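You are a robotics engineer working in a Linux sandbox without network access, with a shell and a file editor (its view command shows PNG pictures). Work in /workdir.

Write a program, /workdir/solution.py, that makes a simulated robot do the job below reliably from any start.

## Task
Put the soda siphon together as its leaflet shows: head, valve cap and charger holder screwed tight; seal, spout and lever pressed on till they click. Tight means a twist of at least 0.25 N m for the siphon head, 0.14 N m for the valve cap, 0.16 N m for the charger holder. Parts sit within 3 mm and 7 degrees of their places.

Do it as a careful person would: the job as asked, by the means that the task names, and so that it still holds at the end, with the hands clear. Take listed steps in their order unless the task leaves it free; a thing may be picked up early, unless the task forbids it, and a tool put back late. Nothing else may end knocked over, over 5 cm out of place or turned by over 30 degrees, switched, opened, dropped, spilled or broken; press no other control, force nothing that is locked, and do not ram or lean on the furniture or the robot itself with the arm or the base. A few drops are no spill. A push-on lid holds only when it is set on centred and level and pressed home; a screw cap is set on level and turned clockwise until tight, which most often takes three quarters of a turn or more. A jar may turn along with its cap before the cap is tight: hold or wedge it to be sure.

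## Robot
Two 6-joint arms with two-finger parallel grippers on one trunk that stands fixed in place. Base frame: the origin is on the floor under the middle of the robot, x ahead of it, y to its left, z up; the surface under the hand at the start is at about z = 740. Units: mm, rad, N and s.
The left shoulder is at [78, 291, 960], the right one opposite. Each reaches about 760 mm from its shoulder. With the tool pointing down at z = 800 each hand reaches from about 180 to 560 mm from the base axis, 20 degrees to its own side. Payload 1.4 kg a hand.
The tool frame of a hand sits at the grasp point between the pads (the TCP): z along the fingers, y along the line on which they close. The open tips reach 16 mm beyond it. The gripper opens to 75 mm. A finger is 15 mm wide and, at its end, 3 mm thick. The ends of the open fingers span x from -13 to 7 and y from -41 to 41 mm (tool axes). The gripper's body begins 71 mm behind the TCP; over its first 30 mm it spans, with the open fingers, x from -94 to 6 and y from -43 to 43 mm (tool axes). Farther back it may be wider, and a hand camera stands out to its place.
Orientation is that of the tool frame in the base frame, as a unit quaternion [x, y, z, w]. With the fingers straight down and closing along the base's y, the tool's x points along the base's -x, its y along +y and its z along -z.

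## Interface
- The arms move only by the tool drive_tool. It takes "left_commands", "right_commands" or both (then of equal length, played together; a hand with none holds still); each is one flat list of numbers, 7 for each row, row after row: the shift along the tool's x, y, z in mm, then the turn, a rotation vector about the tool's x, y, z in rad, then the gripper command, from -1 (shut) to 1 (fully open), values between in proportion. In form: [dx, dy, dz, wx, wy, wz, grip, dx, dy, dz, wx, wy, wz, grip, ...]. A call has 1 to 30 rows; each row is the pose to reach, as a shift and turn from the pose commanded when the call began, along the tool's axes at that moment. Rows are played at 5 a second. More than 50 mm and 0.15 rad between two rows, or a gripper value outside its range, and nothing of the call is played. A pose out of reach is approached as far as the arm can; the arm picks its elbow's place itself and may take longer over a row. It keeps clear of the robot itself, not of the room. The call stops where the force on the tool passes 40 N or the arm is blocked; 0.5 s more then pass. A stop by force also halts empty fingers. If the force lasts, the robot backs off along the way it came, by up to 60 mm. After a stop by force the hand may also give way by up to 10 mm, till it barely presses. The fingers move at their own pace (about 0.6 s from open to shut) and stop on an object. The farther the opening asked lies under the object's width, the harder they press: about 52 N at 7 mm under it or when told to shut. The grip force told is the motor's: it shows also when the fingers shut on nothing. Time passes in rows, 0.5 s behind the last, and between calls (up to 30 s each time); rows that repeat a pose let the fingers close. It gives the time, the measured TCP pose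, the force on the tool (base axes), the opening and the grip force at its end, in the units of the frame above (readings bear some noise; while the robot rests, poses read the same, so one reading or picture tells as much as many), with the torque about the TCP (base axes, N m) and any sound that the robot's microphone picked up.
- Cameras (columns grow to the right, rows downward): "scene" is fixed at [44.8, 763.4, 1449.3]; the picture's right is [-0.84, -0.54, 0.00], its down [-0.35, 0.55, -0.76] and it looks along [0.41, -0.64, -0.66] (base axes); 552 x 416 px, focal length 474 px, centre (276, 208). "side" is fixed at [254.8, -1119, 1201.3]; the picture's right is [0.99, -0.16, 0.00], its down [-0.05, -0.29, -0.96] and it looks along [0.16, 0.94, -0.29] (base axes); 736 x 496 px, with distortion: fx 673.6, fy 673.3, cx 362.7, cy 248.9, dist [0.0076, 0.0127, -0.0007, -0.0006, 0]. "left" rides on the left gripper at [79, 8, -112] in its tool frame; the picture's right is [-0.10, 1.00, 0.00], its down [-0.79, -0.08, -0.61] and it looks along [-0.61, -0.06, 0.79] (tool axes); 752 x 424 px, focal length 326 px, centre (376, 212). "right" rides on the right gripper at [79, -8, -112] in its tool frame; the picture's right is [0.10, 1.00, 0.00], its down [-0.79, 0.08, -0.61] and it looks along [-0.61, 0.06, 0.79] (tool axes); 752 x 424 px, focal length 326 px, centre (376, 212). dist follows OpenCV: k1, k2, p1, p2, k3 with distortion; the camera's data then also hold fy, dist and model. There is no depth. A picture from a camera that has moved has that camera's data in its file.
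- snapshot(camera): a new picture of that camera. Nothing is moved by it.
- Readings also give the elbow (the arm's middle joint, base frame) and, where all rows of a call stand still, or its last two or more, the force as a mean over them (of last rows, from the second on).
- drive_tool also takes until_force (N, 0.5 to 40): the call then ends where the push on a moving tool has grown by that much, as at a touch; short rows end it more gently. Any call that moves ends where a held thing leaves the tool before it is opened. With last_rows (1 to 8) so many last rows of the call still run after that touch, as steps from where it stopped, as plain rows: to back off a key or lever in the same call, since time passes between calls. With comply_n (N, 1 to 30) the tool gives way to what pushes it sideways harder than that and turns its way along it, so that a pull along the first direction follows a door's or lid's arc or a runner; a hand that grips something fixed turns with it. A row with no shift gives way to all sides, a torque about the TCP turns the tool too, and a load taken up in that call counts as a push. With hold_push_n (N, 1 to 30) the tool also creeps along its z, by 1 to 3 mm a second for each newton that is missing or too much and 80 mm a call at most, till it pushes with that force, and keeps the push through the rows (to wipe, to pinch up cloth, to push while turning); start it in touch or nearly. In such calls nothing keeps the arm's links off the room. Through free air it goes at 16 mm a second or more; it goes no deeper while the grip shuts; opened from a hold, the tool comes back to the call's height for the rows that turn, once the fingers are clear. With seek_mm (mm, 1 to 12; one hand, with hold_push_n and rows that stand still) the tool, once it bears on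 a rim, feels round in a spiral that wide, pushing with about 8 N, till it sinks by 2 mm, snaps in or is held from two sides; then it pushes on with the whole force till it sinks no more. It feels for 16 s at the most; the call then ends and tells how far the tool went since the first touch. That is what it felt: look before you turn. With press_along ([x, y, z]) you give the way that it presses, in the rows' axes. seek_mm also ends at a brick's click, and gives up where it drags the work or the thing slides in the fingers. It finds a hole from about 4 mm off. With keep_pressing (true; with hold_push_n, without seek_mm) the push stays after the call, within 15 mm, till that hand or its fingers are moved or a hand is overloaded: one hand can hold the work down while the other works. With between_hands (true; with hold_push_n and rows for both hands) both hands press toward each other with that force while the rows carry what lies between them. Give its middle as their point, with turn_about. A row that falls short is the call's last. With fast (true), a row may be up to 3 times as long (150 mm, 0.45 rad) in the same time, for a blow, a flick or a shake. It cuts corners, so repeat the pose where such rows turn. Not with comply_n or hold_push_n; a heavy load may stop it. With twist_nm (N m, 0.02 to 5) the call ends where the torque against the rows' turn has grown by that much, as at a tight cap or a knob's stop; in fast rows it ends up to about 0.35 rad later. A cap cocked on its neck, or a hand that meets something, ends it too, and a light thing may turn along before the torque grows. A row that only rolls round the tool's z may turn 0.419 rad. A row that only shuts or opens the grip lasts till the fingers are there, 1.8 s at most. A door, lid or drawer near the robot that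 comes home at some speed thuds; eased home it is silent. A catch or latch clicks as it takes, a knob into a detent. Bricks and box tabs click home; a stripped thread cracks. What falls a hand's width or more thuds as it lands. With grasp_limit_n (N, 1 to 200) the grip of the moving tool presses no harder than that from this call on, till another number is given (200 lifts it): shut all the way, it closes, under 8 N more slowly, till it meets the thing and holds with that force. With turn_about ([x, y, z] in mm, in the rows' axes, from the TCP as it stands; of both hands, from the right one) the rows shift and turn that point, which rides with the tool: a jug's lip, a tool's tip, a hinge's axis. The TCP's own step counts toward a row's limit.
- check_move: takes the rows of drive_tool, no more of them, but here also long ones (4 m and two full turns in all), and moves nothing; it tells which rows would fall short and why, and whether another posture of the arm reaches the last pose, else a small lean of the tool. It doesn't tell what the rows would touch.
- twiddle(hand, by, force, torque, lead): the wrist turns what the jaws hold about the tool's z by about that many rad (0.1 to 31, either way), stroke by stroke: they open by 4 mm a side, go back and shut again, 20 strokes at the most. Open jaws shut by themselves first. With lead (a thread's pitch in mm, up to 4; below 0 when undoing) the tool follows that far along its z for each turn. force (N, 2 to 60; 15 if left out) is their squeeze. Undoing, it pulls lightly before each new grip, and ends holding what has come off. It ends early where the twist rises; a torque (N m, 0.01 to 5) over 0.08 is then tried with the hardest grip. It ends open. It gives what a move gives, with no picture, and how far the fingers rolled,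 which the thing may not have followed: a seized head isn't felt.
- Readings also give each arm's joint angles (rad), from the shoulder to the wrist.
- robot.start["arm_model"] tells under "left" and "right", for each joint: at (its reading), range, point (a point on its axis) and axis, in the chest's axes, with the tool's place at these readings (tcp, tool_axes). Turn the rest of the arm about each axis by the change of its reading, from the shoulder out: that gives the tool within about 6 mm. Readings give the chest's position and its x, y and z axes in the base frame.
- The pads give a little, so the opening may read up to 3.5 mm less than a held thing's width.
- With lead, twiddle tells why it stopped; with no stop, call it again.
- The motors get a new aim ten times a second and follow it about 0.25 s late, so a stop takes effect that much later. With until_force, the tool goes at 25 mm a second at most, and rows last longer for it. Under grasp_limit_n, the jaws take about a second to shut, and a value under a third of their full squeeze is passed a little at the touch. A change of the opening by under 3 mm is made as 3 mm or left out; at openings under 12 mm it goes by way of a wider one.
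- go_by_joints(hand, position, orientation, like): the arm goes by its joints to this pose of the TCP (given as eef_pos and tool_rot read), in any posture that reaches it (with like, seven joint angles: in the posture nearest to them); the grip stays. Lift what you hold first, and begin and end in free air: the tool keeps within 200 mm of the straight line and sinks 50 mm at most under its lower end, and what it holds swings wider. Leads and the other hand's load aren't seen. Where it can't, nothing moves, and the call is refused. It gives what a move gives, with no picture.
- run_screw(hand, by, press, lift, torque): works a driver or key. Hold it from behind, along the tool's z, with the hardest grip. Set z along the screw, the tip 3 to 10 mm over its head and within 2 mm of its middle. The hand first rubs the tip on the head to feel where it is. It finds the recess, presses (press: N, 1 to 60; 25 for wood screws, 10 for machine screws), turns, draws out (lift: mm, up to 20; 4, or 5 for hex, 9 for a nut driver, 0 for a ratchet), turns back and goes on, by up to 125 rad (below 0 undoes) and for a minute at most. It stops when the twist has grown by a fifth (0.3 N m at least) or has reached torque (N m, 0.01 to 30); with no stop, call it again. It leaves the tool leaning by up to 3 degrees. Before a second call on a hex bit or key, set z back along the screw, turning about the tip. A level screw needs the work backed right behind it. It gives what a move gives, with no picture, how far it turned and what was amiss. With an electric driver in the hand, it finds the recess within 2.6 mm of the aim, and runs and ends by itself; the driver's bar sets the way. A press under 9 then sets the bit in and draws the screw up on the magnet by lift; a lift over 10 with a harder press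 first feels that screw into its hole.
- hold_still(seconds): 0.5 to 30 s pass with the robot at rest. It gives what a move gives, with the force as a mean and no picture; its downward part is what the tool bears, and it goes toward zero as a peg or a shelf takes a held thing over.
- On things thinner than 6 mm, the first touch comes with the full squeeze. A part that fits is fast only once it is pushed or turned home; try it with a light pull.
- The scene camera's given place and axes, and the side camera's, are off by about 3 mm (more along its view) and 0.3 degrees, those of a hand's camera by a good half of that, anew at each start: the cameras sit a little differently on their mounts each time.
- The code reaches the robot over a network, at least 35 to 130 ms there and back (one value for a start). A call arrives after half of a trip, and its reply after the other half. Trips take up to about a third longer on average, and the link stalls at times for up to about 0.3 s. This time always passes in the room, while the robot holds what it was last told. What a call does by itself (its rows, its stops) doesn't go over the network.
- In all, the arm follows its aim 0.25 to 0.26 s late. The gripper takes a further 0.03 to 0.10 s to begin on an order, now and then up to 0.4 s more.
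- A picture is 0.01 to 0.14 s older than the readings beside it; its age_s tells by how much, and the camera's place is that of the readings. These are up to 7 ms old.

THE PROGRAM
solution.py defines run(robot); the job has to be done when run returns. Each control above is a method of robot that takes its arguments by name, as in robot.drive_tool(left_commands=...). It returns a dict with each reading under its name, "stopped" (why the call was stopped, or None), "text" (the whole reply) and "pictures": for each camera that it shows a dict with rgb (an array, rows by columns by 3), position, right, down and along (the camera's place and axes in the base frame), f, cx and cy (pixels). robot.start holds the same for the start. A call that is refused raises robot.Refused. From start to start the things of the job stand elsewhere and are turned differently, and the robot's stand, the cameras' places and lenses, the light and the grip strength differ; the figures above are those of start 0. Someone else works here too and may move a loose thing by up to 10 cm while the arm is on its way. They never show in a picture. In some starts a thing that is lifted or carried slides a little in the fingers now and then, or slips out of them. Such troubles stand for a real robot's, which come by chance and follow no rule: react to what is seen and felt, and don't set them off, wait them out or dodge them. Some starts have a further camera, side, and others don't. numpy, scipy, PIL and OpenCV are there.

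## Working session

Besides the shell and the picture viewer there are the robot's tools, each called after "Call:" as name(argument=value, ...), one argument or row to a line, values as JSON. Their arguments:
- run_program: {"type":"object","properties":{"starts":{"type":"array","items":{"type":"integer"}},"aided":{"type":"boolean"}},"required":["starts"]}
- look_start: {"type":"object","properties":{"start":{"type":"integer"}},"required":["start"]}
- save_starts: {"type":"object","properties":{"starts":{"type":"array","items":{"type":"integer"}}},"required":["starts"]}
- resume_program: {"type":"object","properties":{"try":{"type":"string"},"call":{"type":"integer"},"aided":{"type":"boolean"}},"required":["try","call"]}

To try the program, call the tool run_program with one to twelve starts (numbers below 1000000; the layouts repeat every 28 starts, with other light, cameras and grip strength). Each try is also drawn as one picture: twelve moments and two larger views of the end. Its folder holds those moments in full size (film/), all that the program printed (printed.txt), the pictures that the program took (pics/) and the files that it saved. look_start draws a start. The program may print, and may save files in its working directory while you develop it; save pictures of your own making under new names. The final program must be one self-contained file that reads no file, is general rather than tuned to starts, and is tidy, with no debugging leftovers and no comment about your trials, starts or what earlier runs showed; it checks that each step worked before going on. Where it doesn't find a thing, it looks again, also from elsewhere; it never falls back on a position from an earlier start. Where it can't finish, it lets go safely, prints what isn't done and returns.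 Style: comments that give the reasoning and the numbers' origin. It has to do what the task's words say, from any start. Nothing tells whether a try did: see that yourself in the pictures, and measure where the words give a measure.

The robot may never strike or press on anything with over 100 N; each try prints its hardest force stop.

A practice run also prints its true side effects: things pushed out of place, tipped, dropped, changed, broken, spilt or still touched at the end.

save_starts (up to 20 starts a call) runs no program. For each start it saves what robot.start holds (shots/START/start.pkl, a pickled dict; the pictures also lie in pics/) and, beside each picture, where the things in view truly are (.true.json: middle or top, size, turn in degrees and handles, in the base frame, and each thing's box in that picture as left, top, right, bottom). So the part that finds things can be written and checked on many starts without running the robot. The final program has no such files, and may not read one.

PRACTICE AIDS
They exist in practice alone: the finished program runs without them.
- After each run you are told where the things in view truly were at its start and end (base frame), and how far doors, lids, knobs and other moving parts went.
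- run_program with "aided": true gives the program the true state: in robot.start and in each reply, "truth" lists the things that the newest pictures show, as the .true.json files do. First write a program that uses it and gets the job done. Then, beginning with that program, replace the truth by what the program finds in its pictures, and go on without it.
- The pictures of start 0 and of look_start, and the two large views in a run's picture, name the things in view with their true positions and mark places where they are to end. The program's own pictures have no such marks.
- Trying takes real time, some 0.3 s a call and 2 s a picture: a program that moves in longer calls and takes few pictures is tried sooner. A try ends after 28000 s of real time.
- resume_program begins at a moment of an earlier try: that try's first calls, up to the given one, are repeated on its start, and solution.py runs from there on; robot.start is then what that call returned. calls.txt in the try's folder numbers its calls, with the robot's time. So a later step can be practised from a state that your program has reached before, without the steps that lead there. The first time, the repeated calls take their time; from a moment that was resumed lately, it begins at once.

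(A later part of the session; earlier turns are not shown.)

```bash
cd /workdir; cat src/a_geometry.py src/b_parts.py
```

```text
import functools
import itertools
import math
from dataclasses import dataclass

import cv2
import numpy as np
from scipy.sparse.csgraph import dijkstra
from scipy.spatial import ConvexHull, cKDTree
from scipy.spatial.transform import Rotation


# ---------------------------------------------------------------------------
# Poses: 4 x 4 matrices, in mm
# ---------------------------------------------------------------------------

UP = np.array([0.0, 0.0, 1.0])
TABLE = 740.0  # height of the table, from the task


def unit(v):
    return v / np.linalg.norm(v, axis=-1, keepdims=True)


def rot(vector):
    """Rotation matrix of a rotation vector."""
    return cv2.Rodrigues(np.asarray(vector, float))[0]


def rotvec(R):
    return cv2.Rodrigues(np.ascontiguousarray(R[:3, :3]))[0].ravel()


def pose(p=(0, 0, 0), R=None):
    T = np.eye(4)
    T[:3, 3] = p
    if R is not None:
        T[:3, :3] = R[:3, :3]
    return T


def turn(axis, degrees):
    """A turn about the x, y or z axis, as a pose."""
    c, s = math.cos(math.radians(degrees)), math.sin(math.radians(degrees))
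    i, j = {"x": (1, 2), "y": (2, 0), "z": (0, 1)}[axis]
    T = np.eye(4)
    T[i, i], T[i, j], T[j, i], T[j, j] = c, -s, s, c
    return T


def shift(x=0.0, y=0.0, z=0.0):
    return pose((x, y, z))


def inv(T):
    return pose(-T[:3, :3].T @ T[:3, 3], T[:3, :3].T)


def apply(T, points):
    return np.asarray(points, float) @ T[:3, :3].T + T[:3, 3]


def nudge(T, d):
    """T shifted by d[:3] and turned about its own origin by d[3:], in the outer axes."""
    return pose(T[:3, 3] + d[:3], rot(d[3:]) @ T[:3, :3])


def gap(A, B):
    """The six numbers d for which nudge(A, d) is B."""
    return np.r_[B[:3, 3] - A[:3, 3], rotvec(B[:3, :3] @ A[:3, :3].T)]


def adjoint(T):
    """Carries a twist (shift, turn) given in the frame T to one about the outer origin."""
    (x, y, z), R = T[:3, 3], T[:3, :3]
    A = np.zeros((6, 6))
    A[:3, :3] = A[3:, 3:] = R
    A[:3, 3:] = np.array([[0, -z, y], [z, 0, -x], [-y, x, 0]]) @ R
    return A


def moved(T, twist):
    """T moved by a twist given in its own frame."""
    return T @ pose(twist[:3], rot(twist[3:]))


def blend(A, B, share):
    return nudge(A, gap(A, B) * share)


def angle(u, v):
    """Degrees between two directions."""
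    return math.degrees(math.atan2(np.linalg.norm(np.cross(u, v)), np.dot(u, v)))


def swing(u, v):
    """The least rotation that takes direction u to direction v."""
    axis = np.cross(u, v)
    if np.linalg.norm(axis) < 1e-9:
        axis = np.cross(u, (0.6, 0.8, 0.0) if abs(u[2]) > 0.5 else UP)
    return rot(unit(axis) * math.radians(angle(u, v)))


def heading(v):
    return math.degrees(math.atan2(v[1], v[0]))


def wrap(degrees):
    return (degrees + 180) % 360 - 180


# ---------------------------------------------------------------------------
# Shapes: unions of turned profiles and convex blocks
# ---------------------------------------------------------------------------

class Lathe:
    """A profile of (radius, height) corners turned about an axis; it runs from below, outward, up."""

    def __init__(self, colour, profile, at=(0, 0, 0), axis=UP, creases=True):
        self.colour, self.profile = colour, np.array(profile, float)
        self.frame = pose(at, swing(UP, unit(np.array(axis, float))))
        self.size = math.hypot(2 * self.profile[:, 0].max(), np.ptp(self.profile[:, 1]))
        step = np.diff(self.profile, axis=0)
        slope = np.arctan2(step[:, 1], step[:, 0])
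        bend = np.abs(wrap(np.degrees(slope - np.roll(slope, 1))))
        # Corners that bend by under 50 degrees are shaded smoothly and show only in the outline.
        self.rings = [(*c, step[i - 1], step[i], creases and bend[i] > 50)
                      for i, c in enumerate(self.profile[:-1]) if c[0] > 0]

    def cast(self, eye, rays):
        """Distance along each ray to the first of the cone faces."""
        eye = (eye - self.frame[:3, 3]) @ self.frame[:3, :3]
        rays = rays @ self.frame[:3, :3]
        (r0, z0), (dr, dz) = self.profile[:-1].T, np.diff(self.profile, axis=0).T
        oo, od, rise = eye[:2] @ eye[:2], (rays[:, :2] @ eye[:2])[:, None], rays[:, 2:]
        dd = 1 - rise ** 2
        a, b = dz * r0 + dr * (eye[2] - z0), dr * rise
        best = np.full(len(rays), np.inf)
        with np.errstate(invalid="ignore", divide="ignore"):
            root = np.abs(dz) * np.sqrt(dz ** 2 * (od ** 2 - dd * oo) + dd * a * a - 2 * a * b * od + b * b * oo)
            for sign in (-1, 1):
                t = (a * b - dz ** 2 * od + sign * root) / (dz ** 2 * dd - b * b)
                r, z = np.sqrt(oo + t * (2 * od + t * dd)) - r0, eye[2] + t * rise - z0
                along = (r * dr + z * dz) / (dr ** 2 + dz ** 2)
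                hit = (t > 0) & (along >= 0) & (along <= 1) & (np.abs(r * dz - z * dr) < 0.01)
                best = np.minimum(best, np.where(hit, t, np.inf).min(axis=1))
        return best

    def edges(self, eye, step):
        """Points and tangents of the rings and of the outline as seen from the eye."""
        eye = (eye - self.frame[:3, 3]) @ self.frame[:3, :3]
        found = [np.zeros((6, 0))]
        for r, z, before, after, crease in self.rings:
            count = min(max(int(2 * np.pi * r / step), 8), 72)
            a = np.arange(count) * (2 * np.pi / count)
            c, s = np.cos(a), np.sin(a)
            out, up = eye[0] * c + eye[1] * s - r, eye[2] - z
            outline = (before[1] * out - before[0] * up) * (after[1] * out - after[0] * up) < 0
            found.append(np.array([r * c, r * s, 0 * a + z, -s, c, 0 * a])[:, outline | crease])
        for (r0, z0), (dr, dz) in zip(self.profile, np.diff(self.profile, axis=0)):
            reach, a, length = dz * math.hypot(eye[0], eye[1]), dz * r0 + dr * (eye[2] - z0), math.hypot(dr, dz)
            if reach > abs(a):
                count = min(max(int(length / step), 1), 40)
                share = (np.arange(count) + 0.5) / count
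                for sign in (-1, 1):
                    at = math.atan2(eye[1], eye[0]) + sign * math.acos(a / reach)
                    c, s, r, one = math.cos(at), math.sin(at), r0 + share * dr, np.full(count, 1 / length)
                    found.append(np.array([r * c, r * s, z0 + share * dz, dr * c * one, dr * s * one, dz * one]))
        found = np.hstack(found).T
        return apply(self.frame, found[:, :3]), found[:, 3:] @ self.frame[:3, :3].T

    def skin(self, step):
        """Points all over the surface, at most a step apart."""
        points = []
        for a, b in zip(self.profile, self.profile[1:]):
            for r, z in np.linspace(a, b, int(np.linalg.norm(b - a) / step) + 1, endpoint=False):
                at = np.linspace(0, 2 * np.pi, int(2 * np.pi * r / step) + 3, endpoint=False)
                points.append(np.c_[r * np.cos(at), r * np.sin(at), 0 * at + z])
        return apply(self.frame, np.vstack(points))


class Block:
    """The convex hull of some corners."""

    def __init__(self, colour, corners):
        hull = ConvexHull(np.array(corners, float))
        self.colour, self.corners, self.facets = colour, hull.points, hull.simplices
        self.planes, self.size = np.unique(hull.equations.round(5), axis=0), np.linalg.norm(np.ptp(hull.points, axis=0))
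        sides = [(hull.points[np.delete(facet, k)], hull.equations[[i, j]])
                 for i, facet in enumerate(hull.simplices) for k, j in enumerate(hull.neighbors[i])
                 if i < j and hull.equations[i, :3] @ hull.equations[j, :3] < 0.9999]
        self.ends, self.faces = (np.array(column) for column in zip(*sides))

    def cast(self, eye, rays):
        facing = rays @ self.planes[:, :3].T
        with np.errstate(invalid="ignore", divide="ignore"):
            t = -(self.planes @ np.r_[eye, 1]) / facing
        enter, leave = np.where(facing < 0, t, 0).max(axis=1), np.where(facing >= 0, t, np.inf).min(axis=1)
        return np.where((enter > 0) & (enter <= leave), enter, np.inf)

    def edges(self, eye, step):
        outline = (self.faces[..., :3] @ eye + self.faces[..., 3]).prod(axis=1) < 0
        sharp = self.faces[..., :3].prod(axis=1).sum(axis=1) < 0.6
        starts, ways = self.ends[:, 0], self.ends[:, 1] - self.ends[:, 0]
        counts = np.minimum(np.linalg.norm(ways, axis=1) / step, 40).astype(int) * (outline | sharp)
        side = np.repeat(np.arange(len(counts)), counts)
        share = (np.arange(len(side)) - (np.cumsum(counts) - counts)[side] + 0.5) / counts[side]
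        return starts[side] + share[:, None] * ways[side], unit(ways[side])

    def skin(self, step):
        points = []
        for a, b, c in self.corners[self.facets]:
            n = int(max(np.linalg.norm(b - a), np.linalg.norm(c - a), np.linalg.norm(c - b)) / step) + 1
            i, j = np.triu_indices(n + 1)
            points.append(a + i[:, None] / n * (b - a) + (n - j)[:, None] / n * (c - a))
        return np.vstack(points)


def box(colour, x, y, z):
    return Block(colour, [(a, b, c) for a in x for b in y for c in z])


def ring(colour, inner, outer, low, high, at=(0, 0, 0)):
    return Lathe(colour, [(inner, low), (outer, low), (outer, high), (inner, high)] + [(inner, low)] * int(inner > 0), at)


def thinned(points, step):
    """One point of each cell of a grid."""
    return points[np.unique(np.floor(points / step), axis=0, return_index=True)[1]]


class Shape:
    def __init__(self, *solids, step=5.0):
        self.solids = solids
        points = np.vstack([s.skin(step) for s in solids])
        self.skin = np.vstack([thinned(points, step * 0.7), thinned(points[ConvexHull(points).vertices], step * 0.4)])
        self.middle = (points.min(axis=0) + points.max(axis=0)) / 2
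        self.radius = np.linalg.norm(self.skin - self.middle, axis=1).max() + 1

    def cast(self, T, eye, rays):
        """For rays from the eye to this shape at pose T: the distance to it, and its colour there."""
        eye, rays = (eye - T[:3, 3]) @ T[:3, :3], rays @ T[:3, :3]
        depth, colour = np.full(len(rays), np.inf), np.zeros(len(rays), int)
        to = self.middle - eye
        near = np.flatnonzero(to @ to - np.maximum(rays @ to, 0) ** 2 < self.radius ** 2)
        if len(near):
            t = np.array([s.cast(eye, rays[near]) for s in self.solids])
            depth[near] = t.min(axis=0)
            colour[near] = np.array([s.colour for s in self.solids])[t.argmin(axis=0)] * np.isfinite(depth[near])
        return depth, colour

    def edges(self, T, eye, step):
        """Edge points and tangents in the shape's own frame, hidden ones included; sparser on large solids."""
        found = [s.edges((eye - T[:3, 3]) @ T[:3, :3], max(step, s.size / 36)) for s in self.solids]
        return np.vstack([p for p, _ in found]), np.vstack([t for _, t in found])


def cast(bodies, eye, rays):
    """Distance and colour of the nearest of some (shape, pose) bodies along each ray."""
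    depth, colour = np.full(len(rays), np.inf), np.zeros(len(rays), int)
    for shape, T in bodies:
        d, c = shape.cast(T, eye, rays)
        colour = np.where(d < depth, c, colour)
        depth = np.minimum(d, depth)
    return depth, colour


# ---------------------------------------------------------------------------
# The parts. Each is drawn upright as it is fitted, its origin at the middle of its lower end.
# Sizes (mm) were measured by fitting these outlines to close pictures from several sides.
# ---------------------------------------------------------------------------

NOTHING, BLUE, RED, ORANGE, YELLOW, BRASS, GREEN, BLACK, WHITE, SLATE, METAL, THREAD, WOOD, PAPER, ROBOT = range(15)


def tube(colour, radius, a, b):
    """A round rod from a to b."""
    length = math.dist(a, b)
    return Lathe(colour, [(0, 0), (radius, 0), (radius, length), (0, length)], a, np.subtract(b, a), creases=False)


def head_arm(degrees, length, half_width, rounding):
    """One of the three flat arms of the head, with rounded corners at its end."""
    plan = [(10, half_width)] + [(length - rounding * (1 - math.cos(a)), half_width - rounding * (1 - math.sin(a)))
                                 for a in np.radians([0, 30, 60, 90])]
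    corners = [(x, side * y, z) for x, y in plan for side in (-1, 1) for z in (27.2, 37.95)]
    return Block(GREEN, apply(turn("z", degrees), corners))


def head_pin(at):
    return Lathe(BRASS, [(0, 38), (3.8, 38), (3.8, 47.5), (2.8, 50), (0, 50)], at)


INLET, SPOUT_PIN, LEVER_PIN = (51.2, 0, 0), (-37.9, 0, 0), (0, 32.5, 0)
SPOUT_PATH = [(0, 0, 20), (0, 0, 26.2), (4.9, 0, 31.8), (29, 0, 32.6), (47, 0, 7.9)]

SHAPES = {
    "bottle": Shape(ring(BLACK, 0, 44.5, 0, 12),
                    Lathe(METAL, [(0, 1), (43.7, 1), *[(17 + 26.7 * math.cos(a), 122 + 36 * math.sin(a))
                                                       for a in np.radians(range(0, 91, 15))], (0, 158)], creases=False),
                    ring(METAL, 12.8, 17.1, 158, 171), ring(THREAD, 12.8, 17.1, 171, 185), step=7),
    "collar": Shape(ring(BLUE, 18.6, 28, 0, 9)),
    "sleeve": Shape(Lathe(WHITE, [(8.8, 0), (12.3, 0), (12.3, 55.9), (17.4, 55.9), (17.4, 59), (8.8, 59), (8.8, 0)])),
    "riser": Shape(Lathe(YELLOW, [(0, 0), (3.9, 0), (3.9, 158), (8.2, 169.7), (15.8, 169.7), (15.8, 172.9),
                                  (4, 172.9), (4, 180), (0, 180)])),
    "gasket": Shape(ring(RED, 5.8, 17, 0, 6)),
    "head": Shape(Lathe(GREEN, [(0, 26), (18, 26), (18, 0), (23.2, 0), (23.2, 38), (0, 38)]),
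                  ring(BRASS, 6.7, 11.2, 38, 62), ring(BRASS, 9.9, 13.4, 38, 47.2, INLET),
                  head_pin(SPOUT_PIN), head_pin(LEVER_PIN),
                  head_arm(0, 64.3, 13.9, 7), head_arm(180, 48.6, 11.3, 5), head_arm(90, 40.7, 8.6, 6), step=4),
    "piston": Shape(Lathe(BRASS, [(0, 0), (6.3, 0), (6.3, 6.7), (2.4, 6.7), (2.4, 33), (1.8, 36), (0, 36)]), step=3),
    "spring": Shape(ring(METAL, 4.5, 5.8, 0, 13), step=3),
    "cap": Shape(Lathe(BLACK, [(12, 0), (16, 0), (16, 15), (3.3, 15), (3.3, 12.5), (12, 12.5), (12, 0)]), step=4),
    "spout": Shape(Lathe(METAL, [(0, 14), (4, 14), (4, 0), (7.7, 0), (7.7, 20), (0, 20)]),
                   *[tube(METAL, 4.2, a, b) for a, b in zip(SPOUT_PATH, SPOUT_PATH[1:])], step=4),
    "seal": Shape(ring(ORANGE, 4.3, 9.5, 0, 9.7), step=3),
    "charger": Shape(Lathe(SLATE, [(0, 0), (4.3, 0), (4.3, 9.6), (8.8, 17.5), (8.8, 55.6), (7.1, 61.2), (4, 64),
                                   (0, 64)]), step=4),
    "holder": Shape(Lathe(GREEN, [(0, 69), (11.2, 68.9), (11.2, 12), (14.2, 11.9), (14.2, 0), (17.3, 0), (17.3, 12.3),
                                  (14.8, 12.4), (14.8, 68), (10, 73), (0, 73)])),
    "lever": Shape(Lathe(BLACK, [(0, 14), (4, 14), (4, 0), (7.9, 0), (7.9, 44), (0, 44)]),
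                   Block(BLACK, [(x, side * w, z + rise) for x, w, rise in ((0, 6.8, 0), (73, 10.1, 1.6), (77, 6.1, 1.6))
                                 for side in (-1, 1) for z in (37.5, 43.7)]), step=4),
    # Not parts, but in the way: the draining block, and the A3 leaflet that leans back by 27 degrees.
    "block": Shape(box(WOOD, (-90, 90), (-28, 28), (0, 38)), step=8),
    "leaflet": Shape(Block(PAPER, [(x + d, y, z) for x, z in ((0, 0), (134, 265)) for d in (0, 2) for y in (-210, 210)]),
                     step=14),
}

ROUND = set(SHAPES) - {"head", "spout", "lever", "block", "leaflet"}

# How each may rest on the table, as its turn about its x axis; the usual way first. The odd angles
# are those of a part lying on its wide end and its narrow one.
RESTS = {
    "bottle": [0], "collar": [0], "sleeve": [0, 84.8, 180], "riser": [86], "gasket": [0], "head": [0],
    "piston": [0, 98.4], "spring": [0, 90], "cap": [0, 180, 90], "spout": [92, -92], "seal": [0, 90],
    "charger": [0, 90], "holder": [92.6, 0], "lever": [90, -90], "block": [0], "leaflet": [0],
}

# The rests in which a part may be set down on its way: it stays put, and can be taken up again.
SETTLED = {name: RESTS[name] if name in ("spout", "lever") else RESTS[name][:1] for name in RESTS} | {
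    "sleeve": [0, 84.8], "charger": [90], "holder": [92.6, 0], "cap": [0, 90], "piston": [0, 98.4]}


def resting(name, tilt, x, y, degrees):
    """The pose of a thing on the table with its middle over (x, y)."""
    T = turn("z", degrees) @ turn("x", tilt)
    middle = apply(T, SHAPES[name].middle)
    return shift(x - middle[0], y - middle[1], TABLE - apply(T, SHAPES[name].skin)[:, 2].min()) @ T
```

```bash
cd /workdir; cat src/c_arm.py src/d_belief.py src/g_motion.py
```

```text
# ---------------------------------------------------------------------------
# The arms. Link lengths and joint ranges are those of robot.start["arm_model"].
# ---------------------------------------------------------------------------

SIDE = {"left": 1, "right": -1}
OTHER = {"left": "right", "right": "left"}
UPPER_ARM, FOREARM, FOREARM_BEND, WRIST = 264.0, math.hypot(245, 60), math.atan2(60, 245), 74.0
WRIST_TO_TCP = np.array([44.0, 0.0, 166.3])
JOINT_LOW = np.array([-2.583, -1.536, 0.035, -1.536, 0.035, -2.059])
JOINT_HIGH = np.array([3.019, 2.059, 3.054, 1.536, 3.107, 2.059])
DOWN = np.diag([-1.0, 1.0, -1.0, 1.0])  # fingers straight down, camera on the robot's side
OPEN = 75.0


def shoulder(hand):
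    return np.array([60.0, 300.0 * SIDE[hand], 960.0])


def chain(hand, q):
    """The tool's pose, and a point and the axis of each joint."""
    side = SIDE[hand]
    q1, q2, q3, q4, q5, q6 = np.degrees(q)
    one = pose(shoulder(hand)) @ turn("z", -side * q1)
    two = one @ shift(x=20) @ turn("y", q2)
    three = two @ shift(z=UPPER_ARM) @ turn("y", q3 - 90)
    four = three @ shift(245, 0, 60) @ turn("y", q4 - 90)
    five = four @ shift(z=-WRIST) @ turn("x", side * (q5 - 90))
    points = np.array([T[:3, 3] for T in (one, two, three, four, five, five)])
    axes = np.array([-side * UP, one[:3, 1], one[:3, 1], one[:3, 1], side * four[:3, 0], side * five[:3, 2]])
    return five @ turn("z", side * q6) @ DOWN @ pose(WRIST_TO_TCP), points, axes


def joints(hand, T):
    """The joint angles for a tool pose, or for an array of them. Out of reach, the elbow passes its limit."""
    side = SIDE[hand]
    x, y, z = np.moveaxis(T[..., :3, 3] - T[..., :3, :3] @ WRIST_TO_TCP - shoulder(hand), -1, 0)
    bearing = np.arctan2(y, x)
    c, s, M = np.cos(bearing), np.sin(bearing), np.moveaxis(T @ DOWN, (-2, -1), (0, 1))
    ahead, across = c * M[0] + s * M[1], c * M[1] - s * M[0]
    pitch, lean = np.arctan2(ahead[2], M[2, 2]), np.arcsin(np.clip(-across[2], -1, 1))
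    out, up = np.hypot(x, y) - 20 + WRIST * np.sin(pitch), z + WRIST * np.cos(pitch)
    cosine = (out ** 2 + up ** 2 - UPPER_ARM ** 2 - FOREARM ** 2) / (2 * UPPER_ARM * FOREARM)
    elbow = np.arccos(np.clip(cosine, -1, 1)) - 2 * np.maximum(cosine - 1, 0)
    q2 = np.arctan2(out, up) - np.arctan2(FOREARM * np.sin(elbow), UPPER_ARM + FOREARM * np.cos(elbow))
    q3 = elbow + FOREARM_BEND
    return np.stack([-side * bearing, q2, q3, pitch - q2 - q3 + np.pi, np.pi / 2 + side * lean,
                     side * np.arctan2(across[0], across[1])], axis=-1)


def leeway(q):
    """How far (rad) a posture is from a joint's limit or from the straight arm; below zero beyond."""
    return np.minimum(np.minimum(q - JOINT_LOW, JOINT_HIGH - q).min(axis=-1), (q[..., 2] - FOREARM_BEND) / 2)


# One sigma of each joint's offset (rad), and of the shoulder's place (mm) and tilt (rad).
OFFSETS, SHOULDER_ERROR = np.array([0.01, 0.012, 0.02, 0.03, 0.03, 0.03]), np.array([7, 2, 2, 0.003, 0.01, 0.003])
# The joints give under the gripper's weight by about so many rad for each 100 mm of its lever, give or take half.
SAG, SAG_TERMS = np.array([0, 0.0025, 0.003, 0.012, 0.012, 0.012]), slice(30, 36)


def error_terms(hand, q):
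    """The ways in which the tool may truly lie off its reading: twists about the base origin, one sigma each.

    The sizes come from comparing pictures with readings in many postures: every joint has an offset
    of 1 to 2 degrees and a smaller share that grows with its angle, the wrist sags under the
    gripper, and the shoulder may sit up to a centimetre off.
    """
    T, points, axes = chain(hand, q)
    spins = np.hstack([np.cross(points, axes), axes])
    swung = q - (0, 0.5, 1.5, 0.8, 1.57, 0)
    weight = np.cross(apply(T, (-30, 0, -100)) - points, -UP) / 100
    sag = (weight * axes).sum(axis=1)
    factors = [OFFSETS, 0.008 * np.sin(swung), 0.008 * (1 - np.cos(swung)), 0.002 * np.sin(2 * swung),
               sag * SAG / 2]
    terms = [spins * f[:, None] for f in factors]
    terms.insert(1, adjoint(pose(shoulder(hand))).T * SHOULDER_ERROR[:, None])
    terms.append(adjoint(T).T * np.array([1, 1, 1, 0.002, 0.002, 0.002])[:, None])
    return np.vstack(terms).T


def camera_mount(hand):
    """Where the hand's camera sits in the tool frame, from the task."""
    s = SIDE[hand]
    right, along = unit(np.array([-0.0965 * s, 0.9953, 0.0008 * s])), unit(np.array([-0.6096, -0.0598 * s, 0.7905]))
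    down = unit(np.cross(along, right))
    return pose((79.3, 8 * s, -112.2), np.c_[np.cross(down, along), down, along])


# A finger's sections as (z, x of its back, thickness), measured in pictures; its front lies at x = 6.
FINGER_SECTIONS = [(16, -3.4, 1.9), (8.8, -11.7, 3.8), (-12.3, -26.6, 7.5), (-38, -43.9, 18.3), (-54, -64, 25),
                   (-71, -94, 25)]


def finger_blocks(side):
    def section(z, back, thick):
        return [(6, 0, z), (6, side * thick, z), (back, 0, z), (back, side * min(thick, 3), z)]
    return [Block(ROBOT, section(*a) + section(*b)) for a, b in zip(FINGER_SECTIONS, FINGER_SECTIONS[1:])]


def palm_solids(hand):
    """The gripper's body, its motors, and the camera on its stalk, as the other hand's camera shows them."""
    return [box(ROBOT, (-100, 8), (-48, 48), (-92, -68)), ring(ROBOT, 0, 31, -200, -92, (-44, 0, 0)),
            box(ROBOT, (-14, 75), (-12, 12), (-130, -120)),
            Block(ROBOT, apply(camera_mount(hand), box(ROBOT, (-15, 15), (-15, 15), (-28, -1)).corners))]


FINGERS = {side: Shape(*finger_blocks(side), step=3) for side in (-1, 1)}
FINGERTIPS = {side: Shape(*finger_blocks(side)[:3]) for side in (-1, 1)}
PALMS = {hand: Shape(*palm_solids(hand), step=10) for hand in SIDE}

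# The plate that carries the arms, the mast and the shoulders, as check_move feels them.
TRUNK = Shape(box(ROBOT, (-20, 150), (-460, 460), (780, 848)), box(ROBOT, (-20, 45), (-70, 70), (848, 1400)),
              *[ring(ROBOT, 0, 50, 848, 1000, shoulder(hand) * (1, 1, 0)) for hand in SIDE], step=14)


def gripper(hand, T, opening):
    """The (shape, pose) bodies of a hand."""
    return [(FINGERS[side], T @ shift(y=side * opening / 2)) for side in (-1, 1)] + [(PALMS[hand], T)]


def limbs(hand, q):
    """Middles and radii of balls that cover the forearm, the wrist and the motor that stands out from it."""
    _, points, axes = chain(hand, q)
    return (np.vstack([np.linspace(points[2], points[3], 7), points[4] + np.outer((0, 40, 75), SIDE[hand] * axes[4])]),
            np.r_[np.linspace(75, 42, 7), 40, 42, 44])


# ---------------------------------------------------------------------------
# What is known: one Kalman filter over the errors of both arms and the poses of all things
# ---------------------------------------------------------------------------

def sigmas(mm, degrees):
    """Six standard deviations of a twist, from one or three each for shift and turn."""
    return np.r_[np.broadcast_to(mm, 3), np.radians(np.broadcast_to(degrees, 3))]


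# What error_terms leaves unexplained: about a millimetre, alike in postures within half a radian.
DRIFT, DRIFT_SPAN = sigmas(0.9, 0.2), 0.8


class Belief:
    """A tree of frames. Each hangs on a parent (None is the table) and has six error states, a twist in itself.

    Every picture ties a camera to the things it shows, so the arms' errors are learnt as the job goes
    on, and the pose of a held part against its seat ends up far better known than either alone.
    """

    def __init__(self):
        self.parent, self.local, self.index = {}, {}, {}
        self.read, self.q, self.terms, self.errors = {}, {}, {}, {}
        self.P = np.zeros((0, 0))
        for hand in SIDE:
            count = error_terms(hand, JOINT_LOW).shape[1]
            self.errors[hand] = np.zeros(count)
            self.errors[hand][SAG_TERMS] = 2
            self.reserve(hand + " arm", np.eye(count))
            self.add(hand, hand + " arm", pose(), np.diag(DRIFT ** 2))
            self.add(hand + " eye", hand, camera_mount(hand), np.diag(sigmas(1.7, 0.2) ** 2))

    def reserve(self, name, spread):
        if name not in self.index:
            self.index[name] = slice(len(self.P), len(self.P) + len(spread))
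            self.P = np.pad(self.P, (0, len(spread)))
        own = self.index[name]
        self.P[own, :] = self.P[:, own] = 0
        self.P[own, own] = spread

    def add(self, name, parent, local, spread):
        self.parent[name], self.local[name] = parent, local
        self.reserve(name, spread)

    def forget(self, name):
        self.parent.pop(name, None)

    def things(self):
        return [name for name in self.parent if name in SHAPES]

    def root(self, name):
        """The hand that carries a thing, or the lowest thing of its stack."""
        while name not in SIDE and self.parent[name]:
            name = self.parent[name]
        return name

    def note(self, hand, T, q):
        """Takes in a reading of an arm."""
        if hand in self.q:
            keep, own = math.exp(-np.linalg.norm(q - self.q[hand]) / DRIFT_SPAN), self.index[hand]
            self.local[hand] = blend(pose(), self.local[hand], keep)
            self.P[own, :] *= keep
            self.P[:, own] *= keep
            self.P[own, own] += np.diag(DRIFT ** 2) * (1 - keep ** 2)
        self.read[hand], self.q[hand], self.terms[hand] = T, q, error_terms(hand, q)

    def corrected(self, hand, T, terms):
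        shift_, turn_ = np.split(terms @ self.errors[hand], 2)
        return nudge(T, np.r_[shift_ + np.cross(turn_, T[:3, 3]), turn_])

    def reading_for(self, hand, goal):
        """What the arm will read when its tool truly is at the goal."""
        T = goal
        for _ in range(3):
            true = self.corrected(hand, T, error_terms(hand, joints(hand, T))) @ self.local[hand]
            T = nudge(T, gap(true, goal))
        return T

    def posture(self, hand, T):
        """Nearly the joint angles for one true pose or many: only the two largest kinds of error are allowed for."""
        errors = self.errors[hand]
        return joints(hand, pose(-errors[6:9] * SHOULDER_ERROR[:3]) @ T) - errors[:6] * OFFSETS

    def pose(self, name):
        if name is None:
            return pose()
        if name.endswith(" arm"):
            hand = name.split()[0]
            return self.corrected(hand, self.read[hand], self.terms[hand])
        return self.pose(self.parent[name]) @ self.local[name]

    def jacobian(self, name):
        """From the error states to the frame's twist about the base origin."""
        J = np.zeros((6, len(self.P)))
        while name and not name.endswith(" arm"):
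            J[:, self.index[name]] = adjoint(self.pose(name))
            name = self.parent[name]
        if name:
            J[:, self.index[name]] = self.terms[name.split()[0]]
        return J

    def relative(self, name, other, frame=None):
        """From the error states to a frame's twist against another, told in the given frame or its own."""
        return adjoint(inv(self.pose(name) if frame is None else frame)) @ (self.jacobian(name) - self.jacobian(other))

    def spread(self, name, other, frame=None):
        H = self.relative(name, other, frame)
        return H @ self.P @ H.T

    def learn(self, H, information, pull):
        """Takes in a measurement of H times the errors, given as its information matrix and vector."""
        PH = self.P @ H.T
        gain = PH @ np.linalg.inv(np.eye(len(H)) + information @ H @ PH)
        self.P -= gain @ information @ PH.T
        self.P = (self.P + self.P.T) / 2
        change = gain @ pull
        for name in self.parent:
            self.local[name] = moved(self.local[name], change[self.index[name]])
        for hand in SIDE:
            self.errors[hand] += change[self.index[hand + " arm"]]

    def loosen(self, name, noise, frame=None):
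        """Admits that a frame may have moved, by six sigmas told in the given frame or its own."""
        A = np.eye(6) if frame is None else adjoint(inv(self.pose(name)) @ frame)
        self.P[self.index[name], self.index[name]] += A @ np.diag(noise ** 2) @ A.T

    def hang(self, name, parent, T, frame, kept, noise):
        """Hangs a thing on a new parent at pose T. Its errors along the kept axes of a frame stay, the others end."""
        rows = adjoint(inv(T) @ frame) @ np.diag(kept) @ self.relative(name, parent, frame)
        own, across = self.index[name], rows @ self.P
        itself = across @ rows.T
        self.P[own, :], self.P[:, own] = across, across.T
        self.P[own, own] = itself
        self.parent[name], self.local[name] = parent, inv(self.pose(parent)) @ T
        self.loosen(name, noise, frame)


# ---------------------------------------------------------------------------
# Keeping clear of things, and moving
# ---------------------------------------------------------------------------

class Trouble(Exception):
    """A step didn't go as it should. The caller makes things safe and tries again."""


BALL = unit(Shape(box(ROBOT, (-1, 1), (-1, 1), (-1, 1)), step=0.6).skin)
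LEVERS = np.array([750, 700, 500, 300, 230, 150])  # the most that a point of the hand moves per rad of each joint
NEAR, FAR = 14.0, 50.0  # clearance beyond this doesn't matter to a hand at work, and to one on its way


@functools.cache
def hand_points(hand, opening, coarse):
    """Points over a hand and the margin that each needs: none at the fingertips, 6 mm from the palm back."""
    points = np.vstack([apply(T, shape.skin) for shape, T in gripper(hand, pose(), opening)])
    tips = points[:, 2] > -25
    points = np.vstack([thinned(points[tips], 6 if coarse else 2.5), thinned(points[~tips], 14 if coarse else 10)])
    return points, np.interp(points[:, 2], (-70, -15), (6, 0))


class Room:
    """All that one arm and its load have to keep clear of, as a cloud of points."""

    def __init__(self, sight, hand, *but):
        self.sight, self.hand, other = sight, hand, OTHER[hand]
        names = [name for name in sight.things() if name not in but]
        clouds = {name: apply(sight.pose(name), SHAPES[name].skin) for name in names}
        load = [clouds.pop(name) for name in names if sight.root(name) == hand]
        self.load = thinned(apply(inv(sight.pose(hand)), np.vstack(load)), 5) if load else np.zeros((0, 3))
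        if other not in but:
            clouds[other] = np.vstack([apply(sight.pose(other), hand_points(other, round(sight.opening[other]), False)[0])]
                                      + [middle + radius * BALL for middle, radius in zip(*limbs(other, sight.q[other]))])
        self.tree = cKDTree(np.vstack([TRUNK.skin, *clouds.values()]))

    def clearance(self, T, q, opening, travelling=False):
        """The least distance to anything. The table and the load count only for a travelling arm."""
        (points, margins), (middles, radii) = hand_points(self.hand, round(opening), travelling), limbs(self.hand, q)
        if travelling:
            points, margins = np.vstack([points, self.load]), np.r_[margins, np.zeros(len(self.load))]
        points = apply(T, points)
        above = min(points[:, 2].min(), (middles[:, 2] - radii).min()) - self.sight.floor
        far = FAR if travelling else NEAR
        return min((self.tree.query(points, distance_upper_bound=far + 6)[0] - margins).min(), far,
                   (self.tree.query(middles)[0] - radii).min(), above / 2 if travelling else far * (above > 0.7))

    def clearance_at(self, q):
        T = self.sight.corrected(self.hand, chain(self.hand, q)[0], error_terms(self.hand, q))
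        return self.clearance(T, q, self.sight.opening[self.hand], True)

    def route(self, start, end):
        """Joint angles to pass through on a short way that keeps 20 mm clear, less only near its ends."""
        ends = [(q, self.clearance_at(q) - 1.5) for q in (start, end)]

        def slack(q):
            return self.clearance_at(q) - min(20, *[spare + 0.05 * np.abs(q - at) @ LEVERS for at, spare in ends])

        def passable(a, b):
            way, length = 0, np.abs(b - a) @ LEVERS + 1e-6
            while way < length:
                spare = slack(a + (b - a) * way / length)
                if spare < 0:
                    return False
                way += spare + 8
            return True

        nodes, known, chance = [start, end], {}, np.random.default_rng(0)
        for q, up, back in itertools.product((start, end), (0, 60, 140), (0, 70)):
            nodes.append(joints(self.hand, shift(z=up) @ chain(self.hand, q)[0] @ shift(z=-back)))
        for _ in range(8):
            nodes[2:] = [q for q in np.clip(nodes[2:], JOINT_LOW + 0.06, JOINT_HIGH - 0.06)
                         if q[2] > FOREARM_BEND + 0.15 and chain(self.hand, q)[0][0, 3] > 170 and slack(q) > 0]
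            cost = np.linalg.norm((np.array(nodes)[:, None] - nodes) * LEVERS, axis=2) + 80
            while True:
                total, before = dijkstra(cost, indices=1, return_predecessors=True)
                if np.isinf(total[0]):
                    break
                path = [0]
                while path[-1] != 1:
                    path.append(before[path[-1]])
                for i, j in zip(path, path[1:]):
                    key = frozenset((nodes[i].tobytes(), nodes[j].tobytes()))
                    if key not in known:
                        known[key] = passable(nodes[i], nodes[j])
                    if not known[key]:
                        cost[i, j] = cost[j, i] = np.inf
                        break
                else:
                    return [nodes[i] for i in path]
            nodes += [start + (end - start) * chance.random() + chance.normal(0, 0.4, 6) for _ in range(20)]
        raise Trouble(f"there is no clear way for the {self.hand} arm")


class Arms(Sight):
    """Moves the hands to where they are truly wanted, as far as the arms' errors are known."""

    def __init__(self, robot):
        super().__init__()
        self.robot, self.grip = robot, dict.fromkeys(SIDE, OPEN)
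        self.floor = TABLE + 185  # till the table has been seen, the bottle may stand anywhere
        self.take(robot.start)

    def take(self, reply):
        self.last = reply
        for hand in SIDE:
            T = pose(reply[hand + "_eef_pos"], Rotation.from_quat(reply[hand + "_tool_rot"]).as_matrix())
            self.note(hand, T, np.delete(reply[hand + "_joint angles"], 2))
            self.opening[hand] = reply[hand + "_gripper_width"]
        return reply

    def snap(self, hand):
        return self.develop(hand, self.robot.snapshot(camera=hand)["pictures"][hand])

    def play(self, hand, readings, **options):
        """Sends the tool through poses as it reads them. They count from its reading, so a sag or a push stays."""
        steps, grip = [inv(self.read[hand]) @ T for T in readings], 2 * self.grip[hand] / OPEN - 1
        rows = [float(value) for T in steps for value in (*T[:3, 3], *rotvec(T), grip)]
        return self.take(self.robot.drive_tool(**{hand + "_commands": rows}, **options))

    def follow(self, hand, way, pace):
        """Follows a way (from 0..1 to a reading) at so many mm a row, easing in and out; nothing may stop it."""
        marks = [way(share) for share in np.linspace(0, 1, 9)]
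        steps = np.array([gap(a, b) for a, b in zip(marks, marks[1:])]).reshape(-1, 2, 3)
        count = int(8 * (np.linalg.norm(steps, axis=2) / (pace, 0.0028 * pace)).max() * np.pi / 2) + 1
        shares = np.r_[(1 - np.cos(np.linspace(0, np.pi, count + 1)[1:])) / 2, 1]
        for part in np.array_split(shares, len(shares) // 24 + 1):
            stopped = self.play(hand, [way(share) for share in part])["stopped"]
            if stopped:
                raise Trouble(f"the {hand} arm was stopped: {stopped}")

    def slide(self, hand, goal, pace=20.0):
        """Moves the tool along a straight line."""
        start = self.pose(hand)
        if min(leeway(self.posture(hand, blend(start, goal, share))) for share in (0.5, 1)) < -0.02:
            raise Trouble(f"the {hand} arm can't reach where it should")
        self.follow(hand, lambda share: self.reading_for(hand, blend(start, goal, share)), pace)

    def step(self, hand, way, pace=3.0, **options):
        """Shifts the tool from where it was last sent, without turning it."""
        count = min(int(np.linalg.norm(way) / pace) + 1, 28)
        shares = [*np.arange(1, count + 1) / count, 1]
        return self.play(hand, [pose(share * np.array(way)) @ self.read[hand] for share in shares], **options)

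    def settle(self, hand, goal, point=(0, 0, 12), within=0.5):
        """Brings a point of the tool near its goal.

        Friction lets each move land some 0.4 mm off by chance, so only a share of each miss is made up for.
        """
        for _ in range(6):
            miss = apply(goal, point) - apply(self.pose(hand), point)
            if np.linalg.norm(miss * (1, 1, 0.6)) < within:
                break
            self.step(hand, miss * np.interp(np.linalg.norm(miss), (1, 3), (0.5, 0.9)))

    def travel(self, hand, goal):
        """Takes the tool to a goal by a way that is clear."""
        end = joints(hand, self.reading_for(hand, goal))
        if leeway(end) < -0.02:
            raise Trouble(f"the {hand} arm can't reach where it should")
        path = Room(self, hand).route(joints(hand, self.read[hand]), end)
        for b in path[1:]:
            a = joints(hand, self.read[hand])
            self.follow(hand, lambda share: chain(hand, a + (b - a) * share)[0], 40.0)
        miss = np.linalg.norm(gap(self.pose(hand), goal)[:3])
        if miss > 25:
            raise Trouble(f"the {hand} arm fell short by {miss:.0f} mm")

    def fingers(self, hand, opening, **options):
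        self.grip[hand] = min(opening, OPEN)
        self.play(hand, [self.read[hand]] * 3, **options)
```

```bash
cd /workdir; cat src/h_plans.py
```

```text
# ---------------------------------------------------------------------------
# Where each part goes, and how to hold it on the way
# ---------------------------------------------------------------------------

@dataclass
class Seat:
    parent: str
    T: np.ndarray  # the fitted part's pose on its parent
    entry: float  # how far above that it first meets anything
    rim: float = -99.0  # the height on the fitted part that fingers have to stay above
    lean: float = 0.0  # degrees by which it is tipped to find its way in; below zero where it goes over something
    radius: float = 0.0  # of the edge that has to find its way


SEATS = {
    "collar": Seat("bottle", shift(z=158), 27),
    "sleeve": Seat("bottle", shift(z=129.1), 55.9, 55.9, 7, 12.3),
    "riser": Seat("bottle", shift(z=18.4), 169.7, 169.7),
    "gasket": Seat("bottle", shift(z=191.9), 6.5, -2),
    "head": Seat("bottle", shift(z=171.3), 26),
    "piston": Seat("head", shift(z=38), 24, 24, 10, 6.3),
    "spring": Seat("head", shift(z=44.7), 29.3, 17.3),
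    "cap": Seat("head", shift(z=51), 11),
    "spout": Seat("head", pose(SPOUT_PIN) @ shift(z=38) @ turn("z", 180), 12, 0),
    "seal": Seat("head", pose(INLET) @ shift(z=38), 9.2, 9.2),
    "charger": Seat("head", pose(INLET) @ shift(z=38), 9.7),
    "holder": Seat("head", pose(INLET) @ shift(z=38), 64),
    "lever": Seat("head", pose(LEVER_PIN) @ shift(z=38) @ turn("z", -90), 12, 0),
}


@dataclass
class Hold:
    """A place where a part can be gripped."""
    frame: np.ndarray  # on the part, midway between the pads; they close along its y
    width: float
    round: bool = True  # whether they may as well close along any other line square to its z
    cost: float = 0.0


HOLDS = {
    "bottle": [Hold(shift(z=175), 34.2)],
    "collar": [Hold(shift(z=6), 56)],
    "sleeve": [Hold(shift(z=57.4), 34.8), Hold(shift(z=46), 24.6, cost=1)],
    "riser": [Hold(shift(z=171.3), 31.6), Hold(shift(z=148), 7.8, cost=1)],
    "gasket": [Hold(shift(z=4.8), 34)],
    "head": [Hold(shift(z=52), 22.4)],
    "piston": [Hold(shift(z=31), 4.8)],
    "spring": [Hold(shift(z=9.5), 11.6)],
    "cap": [Hold(shift(z=9), 32)],
    "spout": [Hold(shift(z=10), 15.4)],
    "seal": [Hold(shift(z=8.5), 19)],
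    "charger": [Hold(shift(z=46), 17.6)],
    "holder": [Hold(shift(z=48), 29.6)],
    "lever": [Hold(shift(z=38), 15.8), Hold(shift(z=20), 15.8), Hold(shift(62, 0, 42) @ turn("x", 90), 6.2, False, 1)],
}

PLAY = 7.0  # between each open finger and the part
BACK = 45.0  # the straight approach to a grasp
HOVER = 10.0  # above a part's entry, where the way through free air ends
SPINS = ROUND | {"head"}  # these may be set down turned any way about their own axis


@dataclass
class Grasp:
    hand: str
    T: np.ndarray  # the tool's pose on the part
    hold: Hold
    cost: float = 0.0

    @property
    def opening(self):
        return min(self.hold.width + 2 * PLAY, OPEN)


@dataclass
class Family:
    """Grasps between which a held part changes by no more than a spin that doesn't matter."""
    hold: Hold
    cost: float
    poses: np.ndarray


@functools.cache
def families(name):
    """All grasps in which the fingers meet a part only where they should."""
    found, (heights, backs, _) = [], np.array(FINGER_SECTIONS[::-1]).T
    for hold, lean, depth in itertools.product(HOLDS[name], range(-170, 181, 10), (9, 6, 3.5)):
        poses = (hold.frame @ spins(10 if hold.round else 180) @ turn("y", -lean) @ DOWN @ shift(-1, 0, depth - 16))
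        tried = poses[:1] if name in ROUND else poses
        x, y, z = np.moveaxis((SHAPES[name].skin - tried[:, None, :3, 3]) @ tried[:, :3, :3], -1, 0)
        between = (x < 7) & (z < 17) & (x > np.interp(z, heights, backs) - 1)
        bad = (between & (np.abs(y) > hold.width / 2 + 0.5)) | ((z < -60) & (x < 15) & (x > -105))
        poses = poses[np.broadcast_to(~bad.any(axis=1), len(poses))]
        found += [Family(hold, hold.cost + (9 - depth) / 5, group)
                  for group in ([poses] if name in SPINS else poses[:, None]) if len(group)]
    return found


@functools.cache
def spins(step):
    return np.array([turn("z", degrees) for degrees in range(0, 360, step)])


def strain(q):
    """The cost of postures so near a limit of the arm."""
    spare = leeway(q)
    return np.where(spare < 0.04, np.inf, 25 * np.maximum(0.35 - spare, 0) ** 2)


def crowding(clearance):
    return np.inf if clearance < 2.5 else (NEAR - clearance) ** 2 / 60


def cheapest(costs, further, tries):
    """The least sum of a cost and a further one that is slow to reckon, and its index; None if all are infinite.

    It gives up after so many tries once something will do, else after five times as many.
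    """
    best, chosen = np.inf, None
    for count, index in enumerate(np.argsort(costs)):
        if costs[index] >= best or count >= tries * (5 if chosen is None else 1):
            break
        cost = costs[index] + further(index)
        if cost < best:
            best, chosen = cost, index
    return best, chosen


def release_height(name, hand, T, width):
    """How far above its seat a part has to be let go, so that the fingers stay off the rim."""
    points = apply(T, hand_points(hand, round(width), False)[0])
    return max(SEATS[name].rim + 1.5 - points[np.linalg.norm(points[:, :2], axis=1) < 22, 2].min(initial=999), 0)


class Station:
    """A pose in which a part is taken or left, with what that costs in each of some families of grasps.

    A subclass tells which poses the tool passes through there, and what else speaks against a grasp.
    """

    def __init__(self, planner, rooms, name, T, kinds):
        self.planner, self.rooms, self.name, self.T, self.kinds, self.known = planner, rooms, name, T, kinds, {}
        self.starts = np.cumsum([0] + [len(family.poses) for family in kinds])
        self.poses = np.concatenate([family.poses for family in kinds])
        bias = self.bias()
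        fine, self.costs = np.isfinite(bias), {hand: bias.copy() for hand in rooms}
        way = self.way(fine)
        for hand, costs in self.costs.items():
            costs[fine] += strain(planner.posture(hand, way)).max(axis=0, initial=0)
        self.rough = np.array([np.minimum.reduceat(costs, self.starts[:-1]) for costs in self.costs.values()])

    def best(self, hand, kind):
        """The cost and the tool's pose on the part for the best of a family, the things around allowed for."""
        def further(index):
            clearance = NEAR
            for T in self.way([self.starts[kind] + index])[:, 0]:
                opening = min(self.kinds[kind].hold.width + 2 * self.play, OPEN)
                clearance = min(clearance, self.rooms[hand].clearance(T, self.planner.posture(hand, T), opening))
                if clearance < 2.5:
                    break
            return crowding(clearance)

        if (hand, kind) not in self.known:
            cost, index = cheapest(self.costs[hand][self.starts[kind]:self.starts[kind + 1]], further, 4)
            self.known[hand, kind] = cost, None if index is None else self.kinds[kind].poses[index]
        return self.known[hand, kind]


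class OnTable(Station):
    play = PLAY

    def bias(self):
        """Best are fingers that point down and close on a level line."""
        tools = self.T @ self.poses
        slant, down = np.abs(tools[:, 2, 1]), -tools[:, 2, 2]
        tips = tools[:, 2] @ (6, 0, 16, 1)
        return np.where((down > 0.25) & (slant < 0.6) & (tips > TABLE + 0.7), 3 * slant + 2 * (1 - down), np.inf)

    def way(self, which):
        tools = self.T @ self.poses[which]
        return np.array([tools, tools @ shift(z=-BACK / 2), tools @ shift(z=-BACK), shift(z=25) @ tools])


class OnSeat(Station):
    play = 3.0

    def bias(self):
        self.low = np.repeat([release_height(self.name, "left", family.poses[0], family.hold.width)
                              for family in self.kinds], np.diff(self.starts))
        return np.where(self.low <= max(SEATS[self.name].entry - 4, 0), self.low / 15, np.inf)

    def way(self, which):
        tools, entry = self.T @ self.poses[which], SEATS[self.name].entry
        low = tools.copy()
        low[:, 2, 3] += self.low[which] + 3
        return np.array([low, low @ shift(z=-15), low @ shift(z=-35), shift(z=entry / 2 + HOVER) @ tools,
                         shift(z=entry + HOVER) @ tools])


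def rough_transfer(start, end):
    """Hands by families: the cost of taking a part from one station to another, the things around left aside."""
    return start.rough + end.rough + [family.cost for family in start.kinds]


def transfer(start, end):
    """The best grasp that takes a part from one station to another, or None."""
    hands, count = list(start.rooms), len(start.kinds)

    def further(index):
        row, kind = divmod(index, count)
        there = end.best(hands[row], kind)[0] - end.rough[row, kind]
        return there if np.isinf(there) else there + start.best(hands[row], kind)[0] - start.rough[row, kind]

    cost, index = cheapest(rough_transfer(start, end).ravel(), further, 30)
    if index is not None:
        hand, kind = hands[index // count], index % count
        return Grasp(hand, start.best(hand, kind)[1], start.kinds[kind].hold, cost)


class Planner(Arms):
    def seat(self, name):
        return self.pose(SEATS[name].parent) @ SEATS[name].T

    def rooms(self, *but):
        """What each arm has to keep clear of while the other is parked."""
        return {hand: Room(self, hand, OTHER[hand], *but) for hand in SIDE}

    def free_spots(self, name, radius, middle):
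        """Places on bare table with room for a thing, well apart, the best first, and their costs."""
        things = cKDTree(np.vstack([apply(self.pose(other), SHAPES[other].skin)[:, :2]
                                    for other in self.things() if self.root(other) != name]))
        spots = np.mgrid[250:520:10, -400:401:10].reshape(2, -1).T
        free = things.query(spots)[0] - radius
        costs = np.linalg.norm((spots - middle) * (1, 0.8), axis=1) / 40 + np.maximum(65 - free, 0) ** 2 / 900
        costs[free < 15] = np.inf
        while np.isfinite(costs).any():
            spot, cost = spots[costs.argmin()], costs.min()
            bare = self.is_table(spot, radius + 25)
            costs[np.linalg.norm(spots - spot, axis=1) < (90 if bare else 15)] = np.inf
            if bare:
                yield spot, cost

    def is_table(self, spot, radius):
        """Whether the survey showed bare table all round a spot."""
        points = apply(shift(*spot, TABLE), spins(20)[:, :3, 0] * radius)
        votes, now = np.zeros(len(points)), self.state()
        for picture in self.album:
            self.recall(picture)
            uv = picture.project(points)
            shown = picture.inside(uv) & np.isinf(cast(picture.bodies, picture.eye, picture.rays(uv))[0])
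            votes += shown * (sample(picture.pale.astype(np.float32), uv[None])[0] - 0.5)
        self.restore(now)
        return (votes >= 0).all()

    def plan(self, name):
        """The grasp in which to lift a part, and the station to set it down at first if no good grasp also fits it."""
        rooms, kinds = self.rooms(), families(name)
        here, seat = OnTable(self, rooms, name, self.pose(name), kinds), OnSeat(self, rooms, name, self.seat(name), kinds)
        direct = transfer(here, seat)
        if direct and direct.cost < 6:
            return direct, None
        rooms, radius = self.rooms(name), SHAPES[name].radius
        stops = [OnTable(self, rooms, name, resting(name, tilt, *spot, degrees), kinds)
                 for spot, _ in itertools.islice(self.free_spots(name, radius, (390, 0)), 5) for tilt in SETTLED[name]
                 for degrees in ([0] if name in SPINS and tilt % 180 == 0 else range(0, 360, 30))]

        def further(index):
            legs = transfer(here, stops[index]), transfer(stops[index], seat)
            return sum(leg.cost if leg else np.inf for leg in legs) - rough[index]

        rough = np.array([rough_transfer(here, stop).min() + rough_transfer(stop, seat).min() for stop in stops])
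        cost, index = cheapest(rough, further, 6)
        # Setting a part down on the way has to be worth it.
        if index is None or (direct and direct.cost < cost / 2 + 3):
            return direct, None
        return transfer(here, stops[index]), stops[index]

    def viewpoint(self, hand, spot, radius, across=None):
        """A pose from which a hand's camera sees a spot well, at a wide angle to another line of sight if given."""
        others = self.bodies(hand)
        targets = spot + np.mgrid[-1:2, -1:2, -1:2].reshape(3, -1).T * (radius / 2, radius / 2, 5)
        # The spot is put in the upper half of the picture, which the fingers leave free.
        fars, holds = zip(*[(far, shift(z=-far) @ turn("z", roll) @ turn("x", -up) @ turn("y", aside)
                             @ inv(camera_mount(hand))) for far in (150, 190, 240, 310) for roll in range(0, 360, 30)
                            for aside, up in ((0, 18), (-28, 14), (28, 14))])
        poses, costs = [], []
        for around, down in itertools.product(range(0, 360, 15), (20, 35, 50, 65)):
            sight = turn("z", around) @ turn("y", 90 + down)
            rays = targets - (spot - 200 * sight[:3, 2])
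            depth, _ = cast(others, spot - 200 * sight[:3, 2], unit(rays))
            cost = 5 * np.mean(depth < np.linalg.norm(rays, axis=1) - 2 * radius) + abs(down - 35) / 60
            if across is not None:
                cost += 3 * (unit(across[:2]) @ unit(sight[:2, 2])) ** 2
            poses.extend(pose(spot) @ sight @ holds)
            costs.extend(cost + np.array(fars) / 80)
        room, postures = Room(self, hand), self.posture(hand, np.array(poses))

        def further(index):
            clearance = room.clearance(poses[index], postures[index], OPEN, True)
            return np.inf if clearance < 18 else max(35 - clearance, 0) / 20

        index = cheapest(costs + strain(postures), further, 200)[1]
        return None if index is None else poses[index]
```

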